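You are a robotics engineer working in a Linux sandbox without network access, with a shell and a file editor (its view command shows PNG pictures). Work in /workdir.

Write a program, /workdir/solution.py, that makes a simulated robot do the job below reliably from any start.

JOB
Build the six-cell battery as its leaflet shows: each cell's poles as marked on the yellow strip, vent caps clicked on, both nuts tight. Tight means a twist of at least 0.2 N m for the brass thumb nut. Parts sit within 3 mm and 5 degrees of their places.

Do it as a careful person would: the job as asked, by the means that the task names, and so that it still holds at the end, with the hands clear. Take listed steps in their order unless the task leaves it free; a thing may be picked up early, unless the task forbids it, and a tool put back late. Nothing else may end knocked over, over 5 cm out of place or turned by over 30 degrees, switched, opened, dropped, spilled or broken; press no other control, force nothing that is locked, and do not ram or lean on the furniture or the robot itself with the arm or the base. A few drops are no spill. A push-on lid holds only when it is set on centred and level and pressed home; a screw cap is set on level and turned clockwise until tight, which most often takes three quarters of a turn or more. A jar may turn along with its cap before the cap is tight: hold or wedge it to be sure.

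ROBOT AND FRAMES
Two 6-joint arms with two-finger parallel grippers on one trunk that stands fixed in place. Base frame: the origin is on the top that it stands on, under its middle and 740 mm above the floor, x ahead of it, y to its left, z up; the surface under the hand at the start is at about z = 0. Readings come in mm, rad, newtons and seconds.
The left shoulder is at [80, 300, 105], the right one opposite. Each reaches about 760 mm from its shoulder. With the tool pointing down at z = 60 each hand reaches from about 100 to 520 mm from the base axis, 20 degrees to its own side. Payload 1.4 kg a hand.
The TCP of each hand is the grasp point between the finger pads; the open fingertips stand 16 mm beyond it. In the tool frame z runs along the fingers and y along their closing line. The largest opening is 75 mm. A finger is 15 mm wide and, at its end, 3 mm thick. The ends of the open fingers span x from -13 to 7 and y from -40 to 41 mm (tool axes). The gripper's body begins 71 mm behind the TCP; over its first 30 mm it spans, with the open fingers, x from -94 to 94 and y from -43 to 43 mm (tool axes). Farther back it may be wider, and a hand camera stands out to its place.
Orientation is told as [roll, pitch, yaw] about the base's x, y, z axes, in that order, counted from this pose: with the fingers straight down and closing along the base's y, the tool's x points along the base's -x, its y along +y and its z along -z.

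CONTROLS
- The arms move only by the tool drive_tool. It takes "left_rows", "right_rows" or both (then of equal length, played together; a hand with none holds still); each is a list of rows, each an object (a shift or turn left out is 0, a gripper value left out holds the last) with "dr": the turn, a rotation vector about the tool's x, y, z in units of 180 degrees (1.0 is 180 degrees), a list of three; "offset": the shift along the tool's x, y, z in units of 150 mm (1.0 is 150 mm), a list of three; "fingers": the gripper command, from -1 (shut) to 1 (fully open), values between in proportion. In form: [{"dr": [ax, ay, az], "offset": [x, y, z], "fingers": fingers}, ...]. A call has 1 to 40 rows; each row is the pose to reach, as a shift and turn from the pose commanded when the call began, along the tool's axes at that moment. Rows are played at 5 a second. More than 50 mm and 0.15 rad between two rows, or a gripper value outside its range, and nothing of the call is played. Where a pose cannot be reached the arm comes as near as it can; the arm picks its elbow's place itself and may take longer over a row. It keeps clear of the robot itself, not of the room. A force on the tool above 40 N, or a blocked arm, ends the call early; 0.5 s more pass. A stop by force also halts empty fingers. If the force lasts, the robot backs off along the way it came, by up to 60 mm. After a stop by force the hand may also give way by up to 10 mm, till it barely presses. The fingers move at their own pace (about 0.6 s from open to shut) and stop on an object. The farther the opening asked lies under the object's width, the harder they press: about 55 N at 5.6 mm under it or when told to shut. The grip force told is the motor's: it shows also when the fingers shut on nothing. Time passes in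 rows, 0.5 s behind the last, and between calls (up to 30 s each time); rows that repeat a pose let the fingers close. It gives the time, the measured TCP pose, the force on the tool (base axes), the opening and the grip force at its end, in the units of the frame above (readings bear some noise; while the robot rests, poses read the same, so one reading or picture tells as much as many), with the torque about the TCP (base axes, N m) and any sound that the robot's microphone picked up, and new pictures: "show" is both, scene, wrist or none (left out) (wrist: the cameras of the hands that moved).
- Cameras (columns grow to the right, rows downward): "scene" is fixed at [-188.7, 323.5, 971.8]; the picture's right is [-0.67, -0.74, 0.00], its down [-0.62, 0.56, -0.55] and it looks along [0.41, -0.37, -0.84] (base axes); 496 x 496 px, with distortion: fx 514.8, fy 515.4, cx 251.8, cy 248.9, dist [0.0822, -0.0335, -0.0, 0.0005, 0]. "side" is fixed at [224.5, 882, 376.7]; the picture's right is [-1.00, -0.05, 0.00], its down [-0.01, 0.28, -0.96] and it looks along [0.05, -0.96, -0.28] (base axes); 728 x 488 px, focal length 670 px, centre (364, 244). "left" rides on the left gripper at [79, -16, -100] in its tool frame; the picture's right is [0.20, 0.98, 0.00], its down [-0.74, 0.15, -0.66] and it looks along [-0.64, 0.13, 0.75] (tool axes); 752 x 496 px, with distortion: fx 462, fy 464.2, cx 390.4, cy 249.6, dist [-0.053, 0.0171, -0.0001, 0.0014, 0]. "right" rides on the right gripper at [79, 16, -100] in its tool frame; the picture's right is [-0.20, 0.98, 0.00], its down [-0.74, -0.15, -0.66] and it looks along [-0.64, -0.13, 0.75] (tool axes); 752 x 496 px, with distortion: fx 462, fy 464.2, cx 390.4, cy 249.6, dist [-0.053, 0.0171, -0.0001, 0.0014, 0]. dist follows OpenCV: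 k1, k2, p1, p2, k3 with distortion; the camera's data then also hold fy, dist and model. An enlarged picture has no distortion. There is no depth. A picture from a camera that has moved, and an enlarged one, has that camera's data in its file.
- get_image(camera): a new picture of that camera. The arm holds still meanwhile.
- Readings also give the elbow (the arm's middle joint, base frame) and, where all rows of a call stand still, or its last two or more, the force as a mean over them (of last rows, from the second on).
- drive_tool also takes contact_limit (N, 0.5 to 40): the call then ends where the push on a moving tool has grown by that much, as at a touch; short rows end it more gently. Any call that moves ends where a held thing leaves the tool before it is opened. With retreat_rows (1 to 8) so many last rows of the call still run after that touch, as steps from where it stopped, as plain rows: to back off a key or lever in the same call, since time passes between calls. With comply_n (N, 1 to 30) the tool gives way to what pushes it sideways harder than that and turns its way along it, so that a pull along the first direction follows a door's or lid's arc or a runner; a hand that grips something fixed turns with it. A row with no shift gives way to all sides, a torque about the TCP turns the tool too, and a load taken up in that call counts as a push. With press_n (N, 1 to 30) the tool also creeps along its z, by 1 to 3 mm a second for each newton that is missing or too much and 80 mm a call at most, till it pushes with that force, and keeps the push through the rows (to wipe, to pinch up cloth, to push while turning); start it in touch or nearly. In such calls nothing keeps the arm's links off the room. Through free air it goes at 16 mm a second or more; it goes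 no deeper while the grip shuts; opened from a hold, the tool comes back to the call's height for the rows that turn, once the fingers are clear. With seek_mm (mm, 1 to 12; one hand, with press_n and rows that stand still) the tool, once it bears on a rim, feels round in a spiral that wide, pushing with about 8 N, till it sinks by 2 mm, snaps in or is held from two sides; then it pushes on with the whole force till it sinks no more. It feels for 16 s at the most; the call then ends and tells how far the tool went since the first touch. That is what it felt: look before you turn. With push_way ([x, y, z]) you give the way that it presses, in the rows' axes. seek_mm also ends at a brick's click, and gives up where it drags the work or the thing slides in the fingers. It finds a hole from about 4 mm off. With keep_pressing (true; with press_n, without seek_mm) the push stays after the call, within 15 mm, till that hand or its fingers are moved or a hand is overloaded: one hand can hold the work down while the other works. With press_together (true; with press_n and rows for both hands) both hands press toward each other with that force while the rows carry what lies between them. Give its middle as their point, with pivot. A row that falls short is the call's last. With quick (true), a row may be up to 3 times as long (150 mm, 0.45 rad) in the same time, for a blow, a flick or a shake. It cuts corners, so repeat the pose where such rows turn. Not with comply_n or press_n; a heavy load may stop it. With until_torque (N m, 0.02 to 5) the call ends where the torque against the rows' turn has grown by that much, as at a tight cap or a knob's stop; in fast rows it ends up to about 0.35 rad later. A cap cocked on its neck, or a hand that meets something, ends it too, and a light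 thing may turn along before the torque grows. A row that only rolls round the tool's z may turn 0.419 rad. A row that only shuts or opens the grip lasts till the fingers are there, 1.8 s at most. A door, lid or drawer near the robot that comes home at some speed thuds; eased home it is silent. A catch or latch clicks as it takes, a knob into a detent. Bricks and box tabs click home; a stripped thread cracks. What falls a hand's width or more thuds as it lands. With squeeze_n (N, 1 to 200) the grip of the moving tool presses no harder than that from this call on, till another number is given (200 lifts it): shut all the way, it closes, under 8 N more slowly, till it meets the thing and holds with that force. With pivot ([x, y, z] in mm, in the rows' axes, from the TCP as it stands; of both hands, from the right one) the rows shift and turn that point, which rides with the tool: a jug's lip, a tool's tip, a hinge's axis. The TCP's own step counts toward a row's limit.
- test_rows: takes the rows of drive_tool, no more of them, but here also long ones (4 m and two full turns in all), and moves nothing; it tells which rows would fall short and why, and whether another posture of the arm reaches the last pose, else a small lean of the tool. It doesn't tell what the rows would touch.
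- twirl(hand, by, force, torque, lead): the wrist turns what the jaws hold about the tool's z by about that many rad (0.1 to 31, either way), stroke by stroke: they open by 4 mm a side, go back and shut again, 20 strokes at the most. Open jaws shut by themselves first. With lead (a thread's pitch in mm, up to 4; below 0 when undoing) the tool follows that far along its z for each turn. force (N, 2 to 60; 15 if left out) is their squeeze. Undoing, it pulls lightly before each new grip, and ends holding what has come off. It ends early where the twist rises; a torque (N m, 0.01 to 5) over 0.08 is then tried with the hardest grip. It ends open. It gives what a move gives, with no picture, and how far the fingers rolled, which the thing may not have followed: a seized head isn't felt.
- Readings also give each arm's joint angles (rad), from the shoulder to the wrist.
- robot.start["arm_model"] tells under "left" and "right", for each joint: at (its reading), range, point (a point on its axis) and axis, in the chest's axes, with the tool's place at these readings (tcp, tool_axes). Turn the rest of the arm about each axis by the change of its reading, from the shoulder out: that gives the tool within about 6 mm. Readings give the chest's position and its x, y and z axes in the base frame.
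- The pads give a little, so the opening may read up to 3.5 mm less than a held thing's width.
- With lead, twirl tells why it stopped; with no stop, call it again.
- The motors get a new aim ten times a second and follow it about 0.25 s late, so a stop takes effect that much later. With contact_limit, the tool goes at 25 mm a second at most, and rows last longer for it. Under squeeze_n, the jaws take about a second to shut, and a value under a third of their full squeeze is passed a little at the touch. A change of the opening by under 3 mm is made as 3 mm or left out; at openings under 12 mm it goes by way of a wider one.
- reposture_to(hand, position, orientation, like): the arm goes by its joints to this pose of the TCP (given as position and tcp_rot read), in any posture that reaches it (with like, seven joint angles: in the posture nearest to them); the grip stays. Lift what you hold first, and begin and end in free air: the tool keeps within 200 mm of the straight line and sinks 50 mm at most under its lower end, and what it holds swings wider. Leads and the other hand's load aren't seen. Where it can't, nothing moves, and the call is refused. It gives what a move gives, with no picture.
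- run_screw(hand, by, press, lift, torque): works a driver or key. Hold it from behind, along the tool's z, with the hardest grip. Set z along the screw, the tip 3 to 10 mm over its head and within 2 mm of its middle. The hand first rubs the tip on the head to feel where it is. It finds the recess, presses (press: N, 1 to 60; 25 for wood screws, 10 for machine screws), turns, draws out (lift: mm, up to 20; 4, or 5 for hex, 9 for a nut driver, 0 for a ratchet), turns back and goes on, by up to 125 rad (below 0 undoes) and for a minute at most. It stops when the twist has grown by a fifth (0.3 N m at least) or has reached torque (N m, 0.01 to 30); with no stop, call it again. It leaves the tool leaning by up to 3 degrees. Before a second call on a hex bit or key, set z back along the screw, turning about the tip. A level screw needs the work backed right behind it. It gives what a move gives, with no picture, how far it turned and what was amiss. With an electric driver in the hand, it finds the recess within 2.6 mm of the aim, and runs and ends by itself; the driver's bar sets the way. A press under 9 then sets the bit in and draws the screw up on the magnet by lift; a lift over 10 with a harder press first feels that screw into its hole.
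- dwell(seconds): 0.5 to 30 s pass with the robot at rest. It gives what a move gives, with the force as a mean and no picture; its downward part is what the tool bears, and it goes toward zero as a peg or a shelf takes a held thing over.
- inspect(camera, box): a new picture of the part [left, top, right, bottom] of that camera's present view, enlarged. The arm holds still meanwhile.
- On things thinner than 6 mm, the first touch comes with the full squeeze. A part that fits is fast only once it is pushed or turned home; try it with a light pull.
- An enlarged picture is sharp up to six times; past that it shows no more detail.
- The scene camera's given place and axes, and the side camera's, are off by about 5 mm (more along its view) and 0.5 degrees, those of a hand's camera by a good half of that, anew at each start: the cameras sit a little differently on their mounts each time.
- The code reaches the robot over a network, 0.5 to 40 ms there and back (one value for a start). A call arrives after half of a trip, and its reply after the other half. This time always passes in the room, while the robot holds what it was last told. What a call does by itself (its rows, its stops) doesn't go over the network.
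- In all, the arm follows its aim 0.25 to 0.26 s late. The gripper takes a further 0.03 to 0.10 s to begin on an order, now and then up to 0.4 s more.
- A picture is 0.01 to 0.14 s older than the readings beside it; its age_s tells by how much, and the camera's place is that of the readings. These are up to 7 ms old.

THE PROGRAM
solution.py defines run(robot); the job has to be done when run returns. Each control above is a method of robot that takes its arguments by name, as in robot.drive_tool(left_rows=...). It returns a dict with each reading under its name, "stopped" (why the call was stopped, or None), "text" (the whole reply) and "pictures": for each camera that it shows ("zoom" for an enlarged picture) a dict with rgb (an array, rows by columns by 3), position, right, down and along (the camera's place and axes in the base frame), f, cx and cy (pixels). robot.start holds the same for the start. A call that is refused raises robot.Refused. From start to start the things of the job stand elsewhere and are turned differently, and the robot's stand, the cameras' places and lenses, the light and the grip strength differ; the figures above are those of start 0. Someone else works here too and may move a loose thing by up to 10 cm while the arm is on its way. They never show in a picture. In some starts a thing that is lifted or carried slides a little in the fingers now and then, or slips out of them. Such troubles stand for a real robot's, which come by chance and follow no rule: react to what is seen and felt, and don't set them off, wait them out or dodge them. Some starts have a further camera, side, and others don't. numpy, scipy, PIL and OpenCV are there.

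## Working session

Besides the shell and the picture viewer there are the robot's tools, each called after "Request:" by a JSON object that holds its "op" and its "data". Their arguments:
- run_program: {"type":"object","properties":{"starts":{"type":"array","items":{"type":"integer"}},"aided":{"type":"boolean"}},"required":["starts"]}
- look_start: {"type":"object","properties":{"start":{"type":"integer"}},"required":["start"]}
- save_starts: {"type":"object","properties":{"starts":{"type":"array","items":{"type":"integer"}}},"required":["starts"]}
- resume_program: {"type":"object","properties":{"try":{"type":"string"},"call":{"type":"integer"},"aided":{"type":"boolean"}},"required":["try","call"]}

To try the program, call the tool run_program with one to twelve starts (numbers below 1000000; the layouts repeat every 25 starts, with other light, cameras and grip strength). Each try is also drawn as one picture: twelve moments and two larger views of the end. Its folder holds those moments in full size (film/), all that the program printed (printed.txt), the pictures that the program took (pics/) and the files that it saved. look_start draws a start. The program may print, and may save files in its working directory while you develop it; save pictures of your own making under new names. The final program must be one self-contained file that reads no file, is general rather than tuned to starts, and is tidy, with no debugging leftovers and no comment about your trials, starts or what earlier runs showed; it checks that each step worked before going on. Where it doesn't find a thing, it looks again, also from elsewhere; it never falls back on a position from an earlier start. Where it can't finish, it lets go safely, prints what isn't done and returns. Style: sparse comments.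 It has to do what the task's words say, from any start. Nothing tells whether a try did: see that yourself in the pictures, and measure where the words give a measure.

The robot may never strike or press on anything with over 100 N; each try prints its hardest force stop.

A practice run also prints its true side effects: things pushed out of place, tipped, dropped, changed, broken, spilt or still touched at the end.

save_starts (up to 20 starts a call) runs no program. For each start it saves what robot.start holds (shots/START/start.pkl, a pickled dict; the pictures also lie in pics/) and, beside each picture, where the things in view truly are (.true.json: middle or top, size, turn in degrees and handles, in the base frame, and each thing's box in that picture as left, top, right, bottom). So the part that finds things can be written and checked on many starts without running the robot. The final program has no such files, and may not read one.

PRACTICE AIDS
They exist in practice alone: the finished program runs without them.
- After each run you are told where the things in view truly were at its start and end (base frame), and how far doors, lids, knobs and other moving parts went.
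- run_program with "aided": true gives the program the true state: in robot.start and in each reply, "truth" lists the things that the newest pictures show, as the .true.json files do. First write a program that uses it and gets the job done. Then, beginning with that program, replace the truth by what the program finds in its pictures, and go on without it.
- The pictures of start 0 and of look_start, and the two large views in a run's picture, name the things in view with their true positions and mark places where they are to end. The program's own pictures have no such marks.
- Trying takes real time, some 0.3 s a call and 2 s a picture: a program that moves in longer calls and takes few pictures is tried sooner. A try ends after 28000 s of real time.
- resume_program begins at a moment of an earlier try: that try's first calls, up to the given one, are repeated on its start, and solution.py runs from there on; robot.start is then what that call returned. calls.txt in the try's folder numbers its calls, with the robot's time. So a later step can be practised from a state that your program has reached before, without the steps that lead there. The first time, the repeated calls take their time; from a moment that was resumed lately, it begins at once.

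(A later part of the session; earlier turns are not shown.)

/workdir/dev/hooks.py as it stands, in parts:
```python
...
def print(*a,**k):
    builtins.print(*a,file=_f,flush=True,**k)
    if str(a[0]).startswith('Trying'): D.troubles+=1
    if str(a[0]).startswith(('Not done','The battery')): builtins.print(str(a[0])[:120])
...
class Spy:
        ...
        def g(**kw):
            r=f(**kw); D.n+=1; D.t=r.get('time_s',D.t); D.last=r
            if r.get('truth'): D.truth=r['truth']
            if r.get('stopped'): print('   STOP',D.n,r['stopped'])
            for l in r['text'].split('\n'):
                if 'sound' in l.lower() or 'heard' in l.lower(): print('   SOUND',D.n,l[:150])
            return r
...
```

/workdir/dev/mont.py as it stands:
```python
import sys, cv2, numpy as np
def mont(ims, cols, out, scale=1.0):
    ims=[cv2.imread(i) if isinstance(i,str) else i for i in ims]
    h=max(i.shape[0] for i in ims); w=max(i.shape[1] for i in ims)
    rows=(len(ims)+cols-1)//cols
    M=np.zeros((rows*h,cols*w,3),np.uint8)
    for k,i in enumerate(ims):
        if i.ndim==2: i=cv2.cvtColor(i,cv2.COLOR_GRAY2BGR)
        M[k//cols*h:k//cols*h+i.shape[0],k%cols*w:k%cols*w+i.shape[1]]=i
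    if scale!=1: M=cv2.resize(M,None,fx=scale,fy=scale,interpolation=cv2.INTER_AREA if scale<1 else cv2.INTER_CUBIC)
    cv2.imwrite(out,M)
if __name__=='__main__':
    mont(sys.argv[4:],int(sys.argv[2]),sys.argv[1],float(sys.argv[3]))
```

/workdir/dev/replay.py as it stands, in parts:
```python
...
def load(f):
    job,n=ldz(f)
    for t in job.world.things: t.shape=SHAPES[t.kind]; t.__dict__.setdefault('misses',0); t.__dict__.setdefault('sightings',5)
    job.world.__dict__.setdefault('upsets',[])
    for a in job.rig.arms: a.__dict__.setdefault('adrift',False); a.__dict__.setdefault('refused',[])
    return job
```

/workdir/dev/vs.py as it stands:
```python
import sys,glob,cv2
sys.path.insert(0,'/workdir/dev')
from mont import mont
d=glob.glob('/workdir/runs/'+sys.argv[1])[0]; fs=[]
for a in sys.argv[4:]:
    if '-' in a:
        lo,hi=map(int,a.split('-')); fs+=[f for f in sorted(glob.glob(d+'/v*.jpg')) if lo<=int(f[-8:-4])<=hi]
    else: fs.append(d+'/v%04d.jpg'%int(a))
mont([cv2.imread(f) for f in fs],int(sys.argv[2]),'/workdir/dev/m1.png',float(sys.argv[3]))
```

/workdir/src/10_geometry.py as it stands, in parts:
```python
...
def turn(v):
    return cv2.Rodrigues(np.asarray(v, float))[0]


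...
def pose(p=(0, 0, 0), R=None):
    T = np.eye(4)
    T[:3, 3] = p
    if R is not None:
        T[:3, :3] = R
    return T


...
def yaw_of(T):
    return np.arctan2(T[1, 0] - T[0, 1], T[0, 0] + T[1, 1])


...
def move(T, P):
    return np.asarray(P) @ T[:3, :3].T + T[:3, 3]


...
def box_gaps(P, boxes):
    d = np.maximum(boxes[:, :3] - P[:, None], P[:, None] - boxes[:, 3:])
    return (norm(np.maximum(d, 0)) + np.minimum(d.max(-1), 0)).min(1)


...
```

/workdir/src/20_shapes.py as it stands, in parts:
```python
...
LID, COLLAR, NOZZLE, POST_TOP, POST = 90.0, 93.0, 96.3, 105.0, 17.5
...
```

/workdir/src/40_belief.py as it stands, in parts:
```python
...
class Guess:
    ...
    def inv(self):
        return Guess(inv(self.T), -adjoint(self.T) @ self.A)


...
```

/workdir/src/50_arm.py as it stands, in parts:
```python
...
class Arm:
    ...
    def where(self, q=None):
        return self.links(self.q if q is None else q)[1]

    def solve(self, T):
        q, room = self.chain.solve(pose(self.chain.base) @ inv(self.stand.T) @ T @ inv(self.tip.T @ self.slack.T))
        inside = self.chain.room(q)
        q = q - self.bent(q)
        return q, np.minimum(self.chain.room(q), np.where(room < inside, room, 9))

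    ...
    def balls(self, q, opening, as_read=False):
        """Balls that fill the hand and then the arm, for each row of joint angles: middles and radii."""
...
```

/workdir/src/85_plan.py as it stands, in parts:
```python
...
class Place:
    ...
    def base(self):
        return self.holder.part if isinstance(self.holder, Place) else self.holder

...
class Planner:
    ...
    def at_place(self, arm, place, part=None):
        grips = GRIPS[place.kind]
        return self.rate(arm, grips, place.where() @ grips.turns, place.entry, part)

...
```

View /workdir/dev/m2.png

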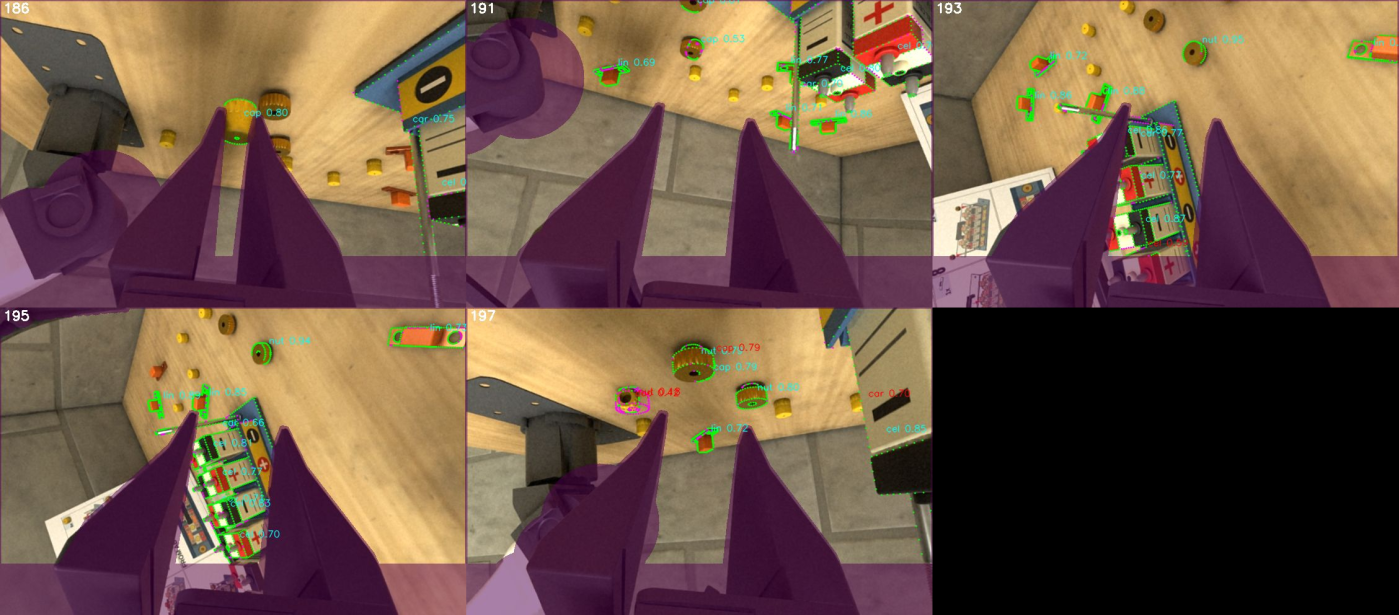

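View /workdir/dev/m1.png

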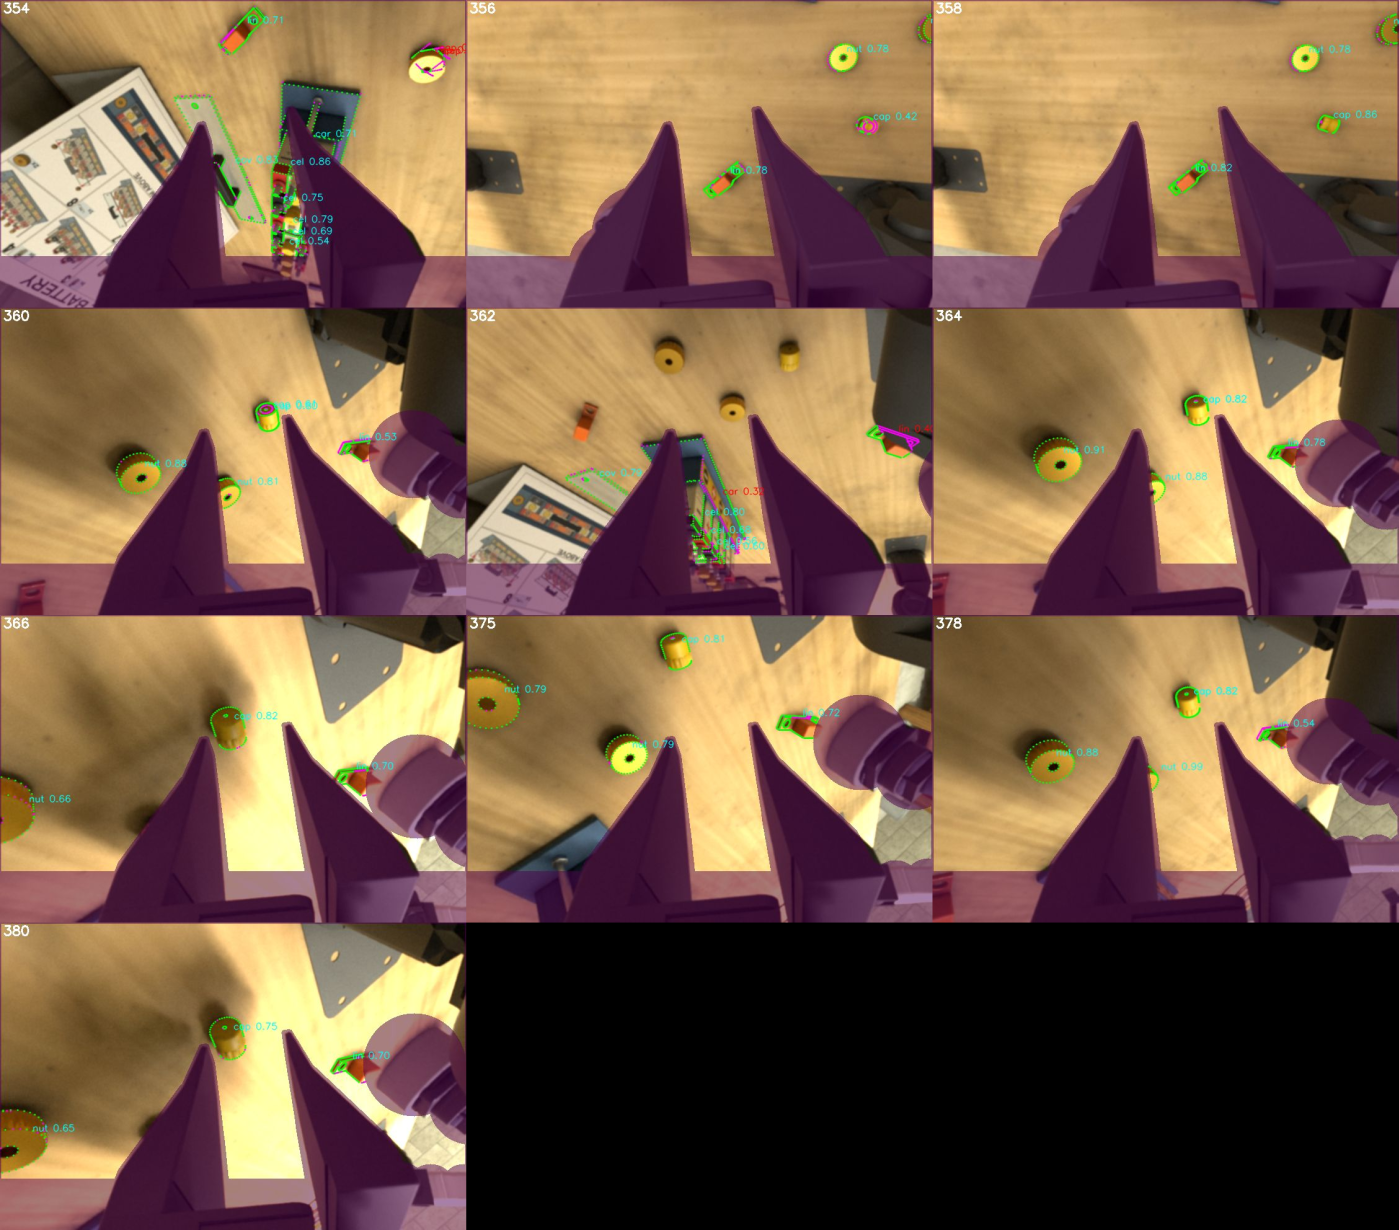

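```bash
cd /workdir; sed -n '/ADVANCE 3[5-9][0-9]/,/RECOVER 447/p' runs/037_start163/log.txt | cut -c1-210 | head -120; export OMP_NUM_THREADS=1; python3 dev/vs.py 037_start163 3 0.62 394-443
```

```text
ADVANCE 361 t=601 cpu=124 done 10 things 23
  choose 361-361 0.7s none
  choose 361-361 0.7s none
  choose 361-361 3.7s cost 4.0 right cap at [ 135. -304.] -> ['vent cap 4', 'vent cap 6']
  route 361-361 3.0s margin 8
   look 364 W lin=89 cap=93 nut!3
   look 366 W cap=97
   settle 366 1 [ 1.9 -1.3  0.2  0.3 -0.3 -0.8] -> [-0.  -0.2 -1.2  0.7  1.4 -0.3] True
   settle 368 1 [ 2.8 -0.8 -0.2 -0.2 -0.8  0.3] -> [-0.3 -0.  -0.1  0.5  0.5  0.5] True
  hold 370-370 0.0s w 14.6 q [-0.26  0.09  2.41  1.18 -0.04 -0.39]
   look 372 W car=72 lin=83 cap=87
  take 361-372 8.2s w 14.6 in hand [-0.82 -0.   19.52] [ 0.46 -0.   -0.89]
  route 372-372 1.0s margin 13
   look 374 W car=65 cov=90 cel=66 cel=89 cel=81 lin=88 cap=85
   look 376 W car=68 cel=69 cel=89 cap=86
   settle 376 3 [-2.2 -1.7 -7.6 -1.1 -0.5  0.2] -> [ 0.1  0.1 -0.2 -0.9 -1.8 -1.4] True
   look 380 W car=69 cel=73 cel=90 cap=83
   settle 380 0 [-0.4 -0.   0.2 -0.8 -1.6 -1.4] -> [-0.4 -0.   0.2 -0.8 -1.6 -1.4] True
   SOUND 387 heard: snap
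  insert 376-388 0.4s vent cap 6 True off [0.62 3.44 2.38 0.  ] rel [-0.4   0.46  3.44] F [-0.8 -0.3  1.1] q [-0.28 -0.02  2.04  1.27  0.43 -1.31]
   look 392 W car=79 cel=74 cel=90 cap=88
  check 391-393 0.3s vent cap 6 off [0.82 0.55 2.77 0.  ] rel [0.68 0.45 0.55]
ADVANCE 393 t=656 cpu=140 done 11 things 23
  choose 393-393 0.3s none
  choose 393-393 0.3s none
  choose 393-393 0.4s cost 6.8 right cap at [ 632. -443.] -> ['vent cap 4']
   look 395 W cap=86
  route 395-395 0.4s margin 13
   look 397 W cap=88
   settle 397 2 [ 0.2  2.3 -3.3  0.2  0.5  0. ] -> [ 0.5  0.4 -2.5 -0.8  0.1  0.8] True
   settle 400 1 [-0.5  0.5 -6.6 -0.   0.4  0.1] -> [ 1.6 -0.2 -0.2 -0.1  0.1  0.1] True
  hold 402-402 0.0s w 14.4 q [-0.37  0.94  0.99  0.58  0.45  0.07]
   STOP 403 stopped in row 3 (right hand): the held thing left the tool; the commanded pose is now the measured one
Trying again: the right arm was stopped: stopped in row 3 (right hand): the held thing left the tool; the commanded pose is now the measured one
RECOVER 403 674.4 [('right', array([ 624., -444.,   62.]), 0.0)]
   forget cap [ 633.22 -434.27   38.01]
   look 407 W 
  route 407-407 0.7s margin 13
  route 407-407 0.7s margin 13
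   look 409 W cov=93 lin=75
   found cap [ 656. -436.] z 8 up [ 0. -0.  1.] 0.75 call 411
   look 411 W lin=64 cap=77
ADVANCE 411 t=692 cpu=146 done 11 things 23
  choose 411-411 0.3s none
  choose 411-411 0.3s none
  choose 411-411 0.5s cost 14.8 right cap at [ 656. -436.] -> ['vent cap 4']
   look 413 W cap=84 cap=65
  route 413-413 0.7s margin 13
   look 415 W cap=82
   settle 415 5 [-1.4  2.3 -5.8  0.4  0.5 -6.9] -> [ 4.7 -2.7 14.1 -3.9 -3.9 -2.7] False
   settle 421 3 [ 2.9 -3.6  0.9 -1.3 -0.8  0. ] -> [ 0.8 -0.3  0.6  0.5  0.5 -1.2] True
Trying again: the fingers missed the cap
RECOVER 425 716.7 [('right', array([ 648., -444.,   26.]), 0.0)]
   found cap [ 689. -426.] z 8 up [ 0. -0.  1.] 0.76 call 429
   look 429 W cap=76
ADVANCE 429 t=721 cpu=150 done 11 things 24
  choose 429-429 0.4s none
  choose 429-429 0.4s none
  choose 429-429 0.9s cost 14.8 right cap at [ 655. -438.] -> ['vent cap 4']
  route 429-429 0.3s margin 13
   look 431 W cap!0 cap!0
   look 433 W cap!0 cap!1 cap!0
   look 435 W cap!0 cap!2 cap!0
   look 437 W cap!0 cap!1 cap!0
   look 439 W cap!0 cap!2 cap!0
   forget cap [ 655.45 -437.91   -0.01]
Trying again: the cap was not seen well
RECOVER 439 735.5 [('right', array([ 537., -390.,   77.]), 41.0)]
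   look 441 W cap!0
ADVANCE 441 t=738 cpu=156 done 11 things 23
  choose 441-441 0.4s none
  choose 441-441 0.4s none
  choose 441-441 0.3s none
  choose 441-441 0.4s none
  choose 441-441 0.2s none
   look 443 W cov=90 cap=76 cap=59
Trying again: no cap can be brought to its place
RECOVER 443 744.7 [('right', array([ 552., -486.,  185.]), 41.0)]
   look 445 W cov=93 cap=81
ADVANCE 445 t=747 cpu=159 done 11 things 23
  choose 445-445 0.3s none
  choose 445-445 0.3s none
  choose 445-445 0.2s none
  choose 445-445 0.4s none
  choose 445-445 0.2s none
   look 447 W cap!0
Trying again: no cap can be brought to its place
RECOVER 447 755.2 [('right', array([ 595., -313.,  201.]), 41.0)]
```

View /workdir/dev/m1.png

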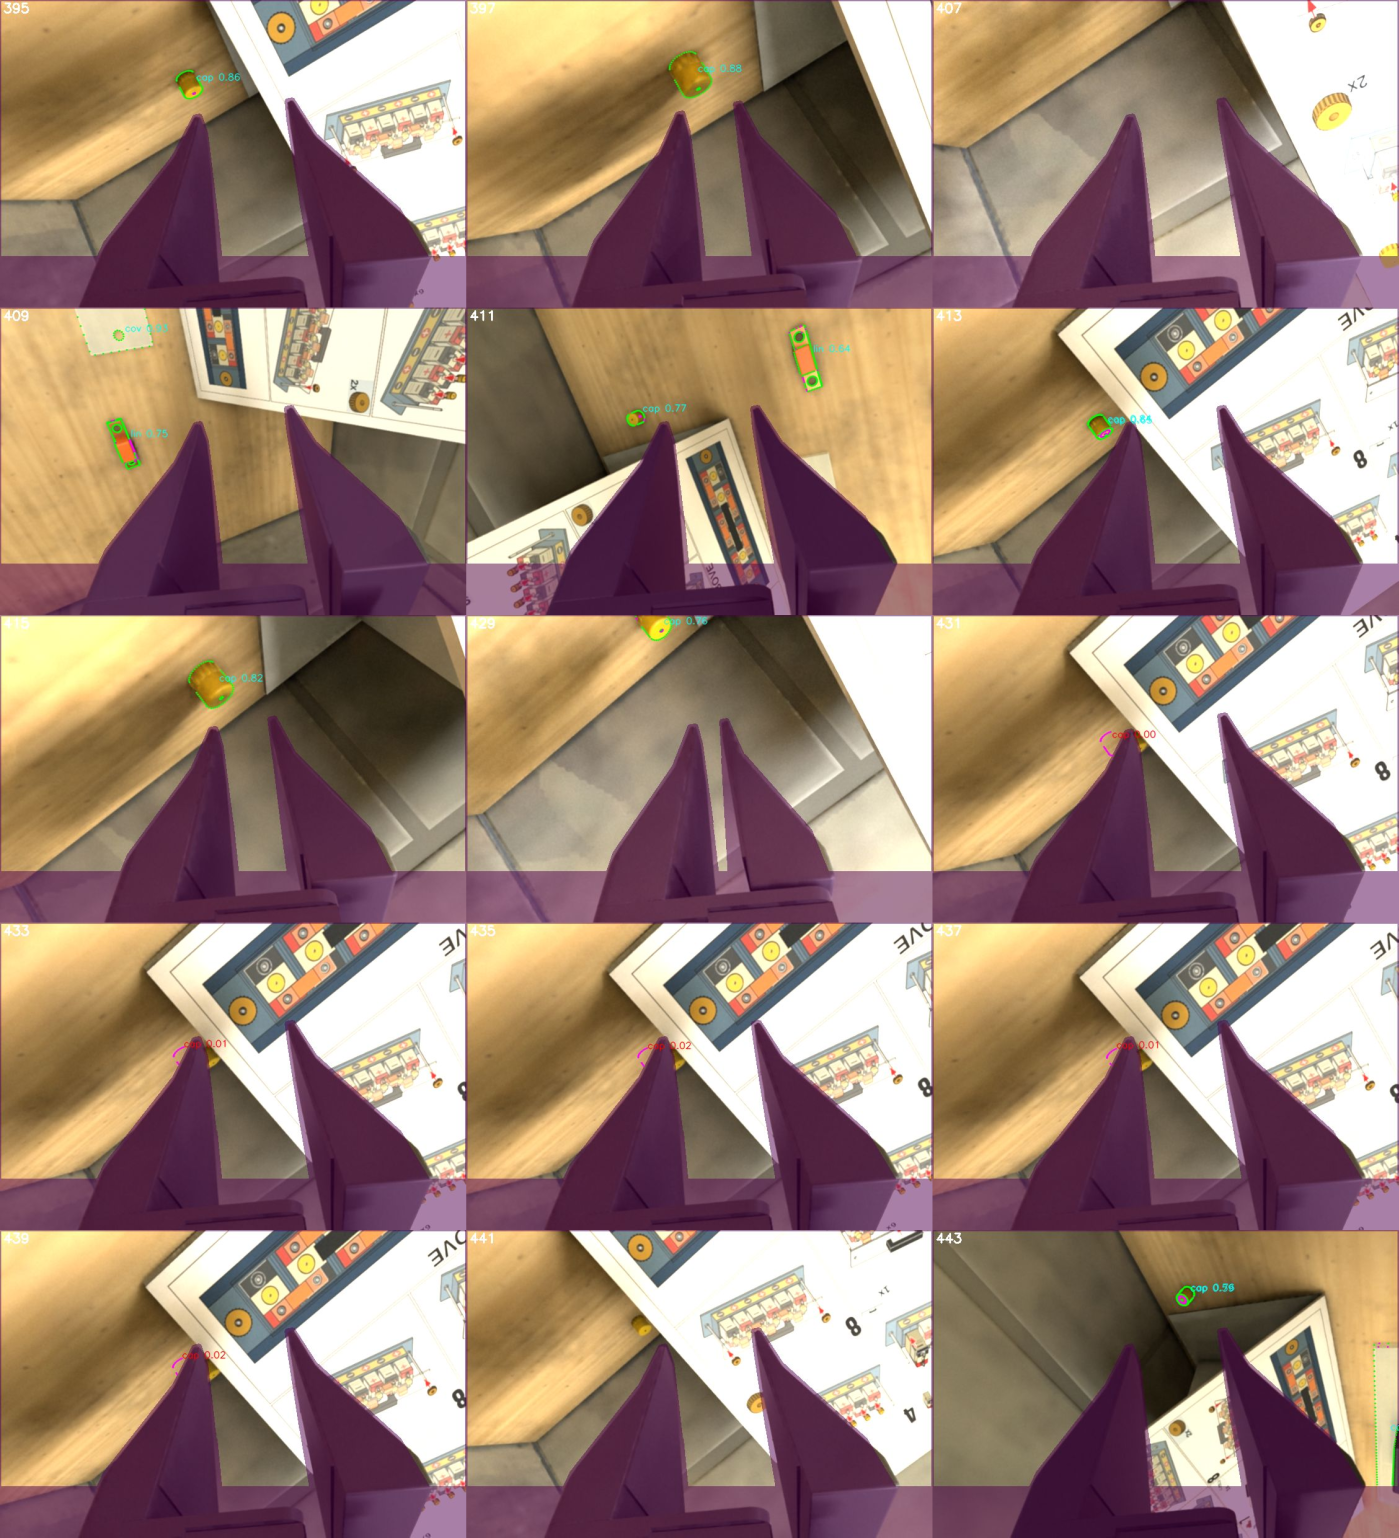

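```bash
cd /workdir; sed -n '/ADVANCE 3[67][0-9]/,/insert 415/p' runs/037_start142/log.txt | cut -c1-210 | tail -42; sed -n '/RECOVER 516/,/ADVANCE 59/p' runs/037_start142/log.txt | cut -c1-210 | grep -v "look\|settle" | head -40; export OMP_NUM_THREADS=1; python3 dev/vs.py 037_start142 3 0.62 384-412
```

```text
ADVANCE 379 t=645 cpu=106 done 10 things 22
  choose 379-379 1.1s cost 8.7 right cap at [ 130. -238.] -> ['vent cap 2', 'vent cap 4']
   look 381 W lin=94 cap=95
   look 383 W lin=73 cap=85 nut=79
   settle 383 0 [ 1.1 -0.2  0.9  0.1 -0.   0.4] -> [ 1.1 -0.2  0.9  0.1 -0.   0.4] True
   settle 384 0 [ 0.9  0.6  0.6 -0.1 -0.2 -0.2] -> [ 0.9  0.6  0.6 -0.1 -0.2 -0.2] True
  hold 385-385 0.0s w 14.5 q [ 0.34 -0.15  2.49  1.1   0.1  -0.31]
   look 387 W lin=87 lin=71 cap=69
  take 379-387 1.4s w 14.5 in hand [-2.28 -0.07 18.49] [ 0.26  0.   -0.96]
   look 389 W car=81 cov=90 cel=77 cel=86 cel=82 cel=87 cap=86
   look 391 W car=64 cel=90 cel=90 cap=84
   settle 391 2 [-1.3 -1.9 -5.7  0.3 -0.4  0. ] -> [ 0.3  0.1 -0.6  0.6 -0.  -3.9] True
   look 394 W car=65 cel=88 cel=86 cap=75
   settle 394 0 [ 0.5  0.3 -0.5  0.6 -0.  -3.8] -> [ 0.5  0.3 -0.5  0.6 -0.  -3.8] True
  insert 391-397 0.4s vent cap 4 False off [0.71 6.67 0.54 0.  ] rel [-0.7   0.1   6.67] F [-0.2 -0.6  5.3] q [ 0.7   0.14  1.76  1.29  0.26 -1.56]
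   look 399 W car=67 cel=88 cel=86 cap=78
   settle 399 2 [ 1.5 -1.7 -2.7  0.4 -1.   0. ] -> [-0.4 -0.   0.3  1.3 -0.6  0. ] True
   look 402 W car=60 cel=88 cel=91 cap=74
   settle 402 0 [-0.3  0.1  0.2  1.4 -0.6 -0. ] -> [-0.3  0.1  0.2  1.4 -0.6 -0. ] True
  insert 399-405 0.4s vent cap 4 False off [1.35 7.9  1.55 0.  ] rel [ 1.2  -0.61  7.9 ] F [-0.3 -0.4  5. ] q [ 0.7   0.12  1.76  1.29  0.25 -1.63]
   look 407 W car=65 cel=88 cel=90 cap=81
   settle 407 2 [-1.   1.9 -4.5  0.5 -0.4  0.1] -> [ 0.2  0.1 -0.3  0.9 -1.8  0.4] True
   look 410 W car=57 cel=89 cel=89 cap=75
   settle 410 0 [ 0.2 -0.1 -0.4  0.8 -1.8  0.3] -> [ 0.2 -0.1 -0.4  0.8 -1.8  0.3] True
  insert 407-413 0.4s vent cap 4 False off [0.75 5.91 1.84 0.  ] rel [0.58 0.5  5.91] F [ 0.1 -0.7  6.9] q [ 0.7   0.13  1.77  1.28  0.27 -1.64]
   look 415 W car=63 cel=89 cel=89 cap=76
   settle 415 1 [ 1.9  1.4 -2.   0.8 -0.9  0.1] -> [ 0.   0.1  0.1  1.5 -1.8  2.9] True
   look 417 W car=58 cel=88 cel=91 cap=74
   settle 417 0 [ 0.1  0.2 -0.1  1.5 -1.8  2.9] -> [ 0.1  0.2 -0.1  1.5 -1.8  2.9] True
  insert 415-420 0.4s vent cap 4 False off [1.59 7.04 2.41 0.  ] rel [ 1.41 -0.75  7.04] F [-0.9 -0.2  5.7] q [ 0.7   0.13  1.77  1.29  0.26 -1.68]
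RECOVER 516 787.6 [('right', array([231., -37., 127.]), 14.5)]
ADVANCE 518 t=790 cpu=122 done 10 things 22
  check 526-528 0.4s a free spot off [ 2.23 -0.    0.    0.  ] rel [-2.16  0.57 -0.  ]
ADVANCE 528 t=819 cpu=135 done 10 things 22
  choose 528-528 1.6s cost 5.6 right cap at [208.  71.] -> ['vent cap 2', 'vent cap 4']
  hold 535-535 0.0s w 14.4 q [ 1.29  0.4   1.78  0.73 -0.51 -1.01]
  take 528-537 1.8s w 14.4 in hand [ 6.46  0.06 20.66] [-0.54 -0.   -0.84]
   SOUND 547 heard: snap
  insert 541-548 0.4s vent cap 4 True off [1.26 0.46 1.83 0.  ] rel [ 1.22 -0.29  0.46] F [-0.8 -0.9  0.2] q [ 0.84 -0.04  1.91  0.95  0.41  0.82]
  check 551-553 0.2s vent cap 4 off [0.71 1.02 0.62 0.  ] rel [ 0.02 -0.71  1.02]
ADVANCE 553 t=859 cpu=140 done 11 things 22
  choose 553-553 6.5s cost 10.4 right cap at [  53. -443.] -> [('a free spot', 190.0, 110.0, 0)]
Trying again: the right arm fell short of its aim
RECOVER 556 874.2 [('right', array([  55., -447.,   52.]), 38.4)]
ADVANCE 558 t=876 cpu=148 done 11 things 22
  choose 558-558 6.8s cost 12.0 right cap at [  53. -442.] -> [('a free spot', 210.0, 70.0, 0)]
  route 559-559 0.5s margin 13
  hold 565-565 0.0s w 14.5 q [-1.7   0.01  2.33  1.1   0.05 -0.21]
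  take 558-567 2.3s w 14.5 in hand [-1.65 -0.02 18.56] [ 0.25  0.   -0.97]
  check 576-578 0.4s a free spot off [0.48 0.   0.   0.  ] rel [-0.47 -0.11  0.  ]
ADVANCE 578 t=917 cpu=158 done 11 things 22
  choose 578-578 0.9s cost 4.7 left cap at [210.  70.] -> ['vent cap 2']
  hold 585-585 0.0s w 14.7 q [-1.11  0.01  2.2   0.77  0.38  1.32]
  take 578-587 2.2s w 14.7 in hand [ 4.16 -0.01 20.81] [-0.34 -0.   -0.94]
   SOUND 597 heard: snap
  insert 591-598 0.3s vent cap 2 True off [0.64 0.53 1.71 0.  ] rel [0.52 0.38 0.53] F [0.3 1.1 0.3] q [-0.92  0.41  1.31  1.1  -0.17 -0.54]
  check 601-603 0.3s vent cap 2 off [0.71 1.15 0.32 0.  ] rel [0.18 0.69 1.15]
ADVANCE 603 t=957 cpu=163 done 12 things 22
  choose 603-603 0.9s cost 3.7 right link at [ 308. -459.] -> ['link 1-2', 'link 3-4', 'link 5-6']
  hold 611-611 0.0s w 13.0 q [-0.59  0.09  2.14  0.74  0.27  0.94]
  take 603-613 1.3s w 13.0 in hand [ 4.63 -0.04 23.55] [-0.34  0.   -0.94]
  insert 617-624 0.8s link 3-4 True off [0.81 2.4  1.62 0.29] rel [ 0.78 -0.27  2.39] F [1.4 2.4 2.3] q [ 0.91  0.05  1.75  1.12 -0.23 -0.78]
  check 627-629 0.4s link 3-4 off [1.16 0.28 0.59 0.36] rel [1.07 0.45 0.28]
ADVANCE 629 t=996 cpu=168 done 13 things 22
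  choose 629-629 0.7s cost 3.1 right link at [ 206. -248.] -> ['link 1-2', 'link 5-6']
  hold 635-635 0.0s w 13.0 q [ 0.23 -0.35  2.51  1.04  0.35  1.62]
  take 629-637 4.3s w 13.0 in hand [ 5.3  -0.05 22.65] [-0.33  0.   -0.94]
  insert 641-649 0.8s link 5-6 True off [0.99 0.05 1.09 0.21] rel [-0.75 -0.64  0.05] F [1.  2.3 2.9] q [ 1.18 -0.08  1.88  1.21 -0.31 -1.04]
  check 652-654 0.4s link 5-6 off [0.95 0.18 0.54 0.01] rel [0.77 0.55 0.18]
ADVANCE 654 t=1034 cpu=175 done 14 things 22
```

View /workdir/dev/m1.png

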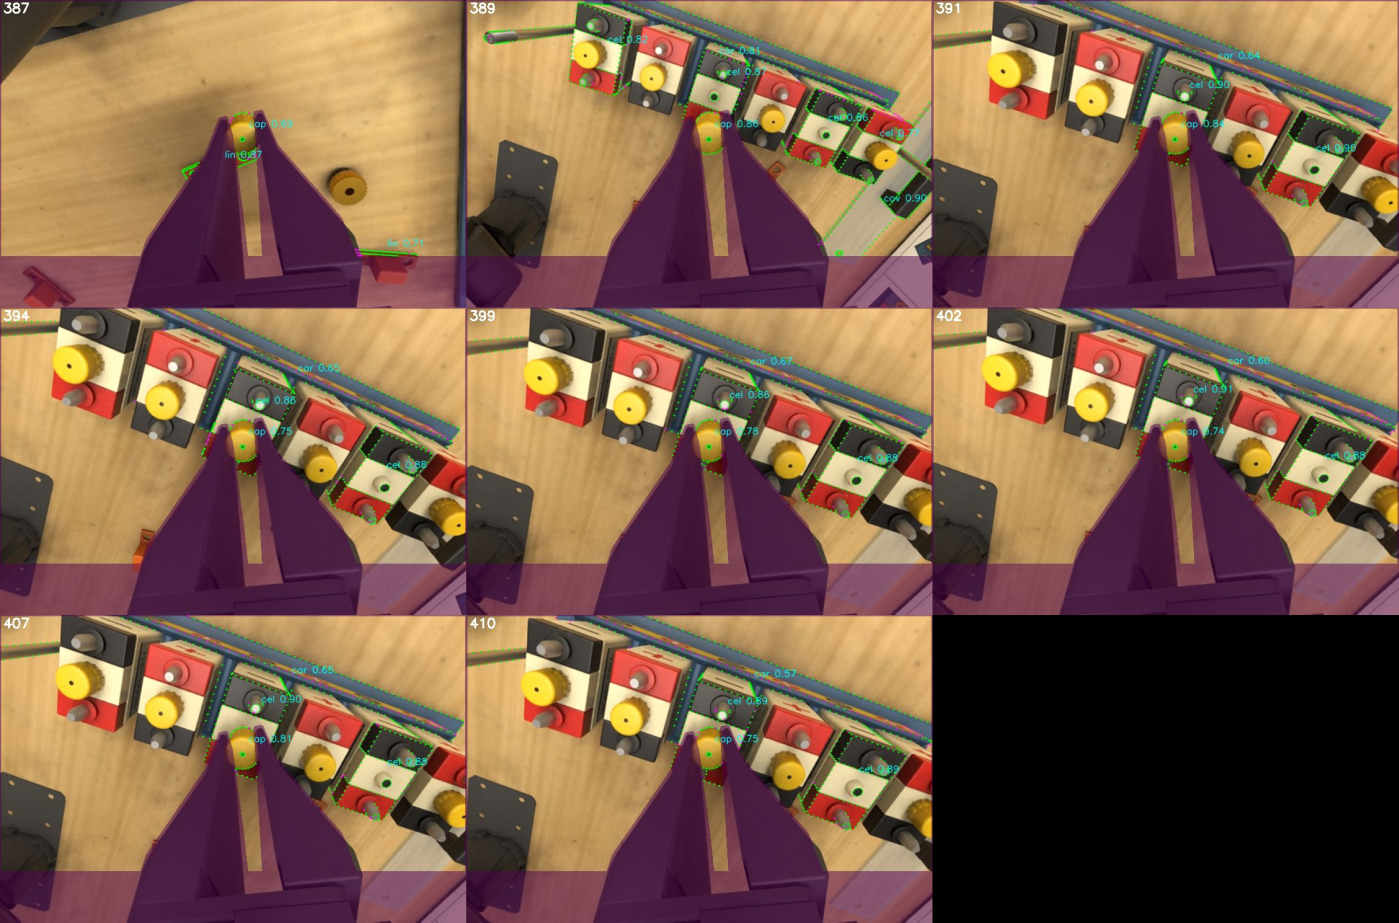

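```bash
cd /workdir/dev; cat > t62.py <<'E'
from replay import *
job=load('../runs/037_start142/job0447.pkl'); W=job.world; P=job.planner; arm=job.rig.arms[1]; part=arm.held
places=[p for p in job.steps[2] if not p.part]
for pl in places: print(pl.name,P.at_place(arm,pl,part)[:,0].round(1))
pl=places[1]; T=part.where(); yaw=yaw_of(T)
cell=pl.base()
for h in (0,3,6.5,10):
    Tp=pose(pl.where()[:3,3]+h*Z,turn(Z*yaw)); q=arm.solve(Tp@inv(part.T))[0]; Pb,r=arm.balls(q,14.5)
    Pl=move(inv(cell.where()),Pb[0]); g=box_gaps(Pl,cell.shape.hull)-r; i=g.argmin(); print(h,g[i].round(1),Pl[i],r[i],move(inv(arm.where(q)),Pb[0,i]), 'posts in tool',[move(inv(arm.where(q))@cell.where(),(0,k*POST,POST_TOP)).round(1) for k in (-1,1)])
print(part.T)
E
export OMP_NUM_THREADS=1; python3 t62.py; grep -h "insert.*vent cap" ../runs/03[2467]*/log.txt | awk '{print $7}' | sort | uniq -c;  grep -h "insert.*vent cap.*False" ../runs/03[246]*/log.txt | cut -c1-170
```

```text
vent cap 2 [ inf  inf  inf  inf  inf 27.4  inf  inf  inf  inf 15.1  inf]
vent cap 4 [ inf  inf  inf  inf  inf 28.9  inf  inf  inf  inf 14.1 31.6]
0 -3.5 [ -1.17 -16.53  99.21] 2.25 [-12.12  -9.32   4.77] posts in tool [array([-12. ,  -8.7,  -1.2]), array([17.1,  8.9,  6.9])]
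3 -3.3 [ -1.18 -16.54 102.21] 2.25 [-12.12  -9.33   4.77] posts in tool [array([-12.8,  -8.8,   1.7]), array([16.4,  8.9,  9.8])]
6.5 -1.5 [ -1.18 -16.55 105.71] 2.25 [-12.12  -9.33   4.77] posts in tool [array([-13.7,  -8.8,   5.1]), array([15.5,  8.8, 13.2])]
10 0.8 [ -2.8  -13.29 106.8 ] 2.0 [-9.25 -9.1   8.05] posts in tool [array([-14.6,  -8.8,   8.5]), array([14.5,  8.8, 16.6])]
[[-0.97 -0.01  0.26 -1.31]
 [-0.01  1.    0.01 -0.04]
 [-0.26  0.01 -0.97 17.33]
 [ 0.    0.    0.    1.  ]]
     18 False
    111 True
  insert 387-394 0.4s vent cap 6 False off [1.11 4.04 1.04 0.  ] rel [-0.93 -0.6   4.04] F [0.9 2.5 8.7] q [ 1.07  0.75  0.81  1.26 -0.44 -0.89]
  insert 277-283 0.3s vent cap 2 False off [0.59 4.7  1.35 0.  ] rel [ 0.35 -0.47  4.7 ] F [-0.5  0.   5.8] q [ 1.    0.28  1.53  0.97 -0.21 -0.43]
  insert 294-302 0.4s vent cap 2 False off [1.57 4.79 1.97 0.  ] rel [-1.44  0.58  4.8 ] F [-0.4  0.4  5.7] q [ 0.77  0.16  1.63  1.13 -0.25 -0.71]
```

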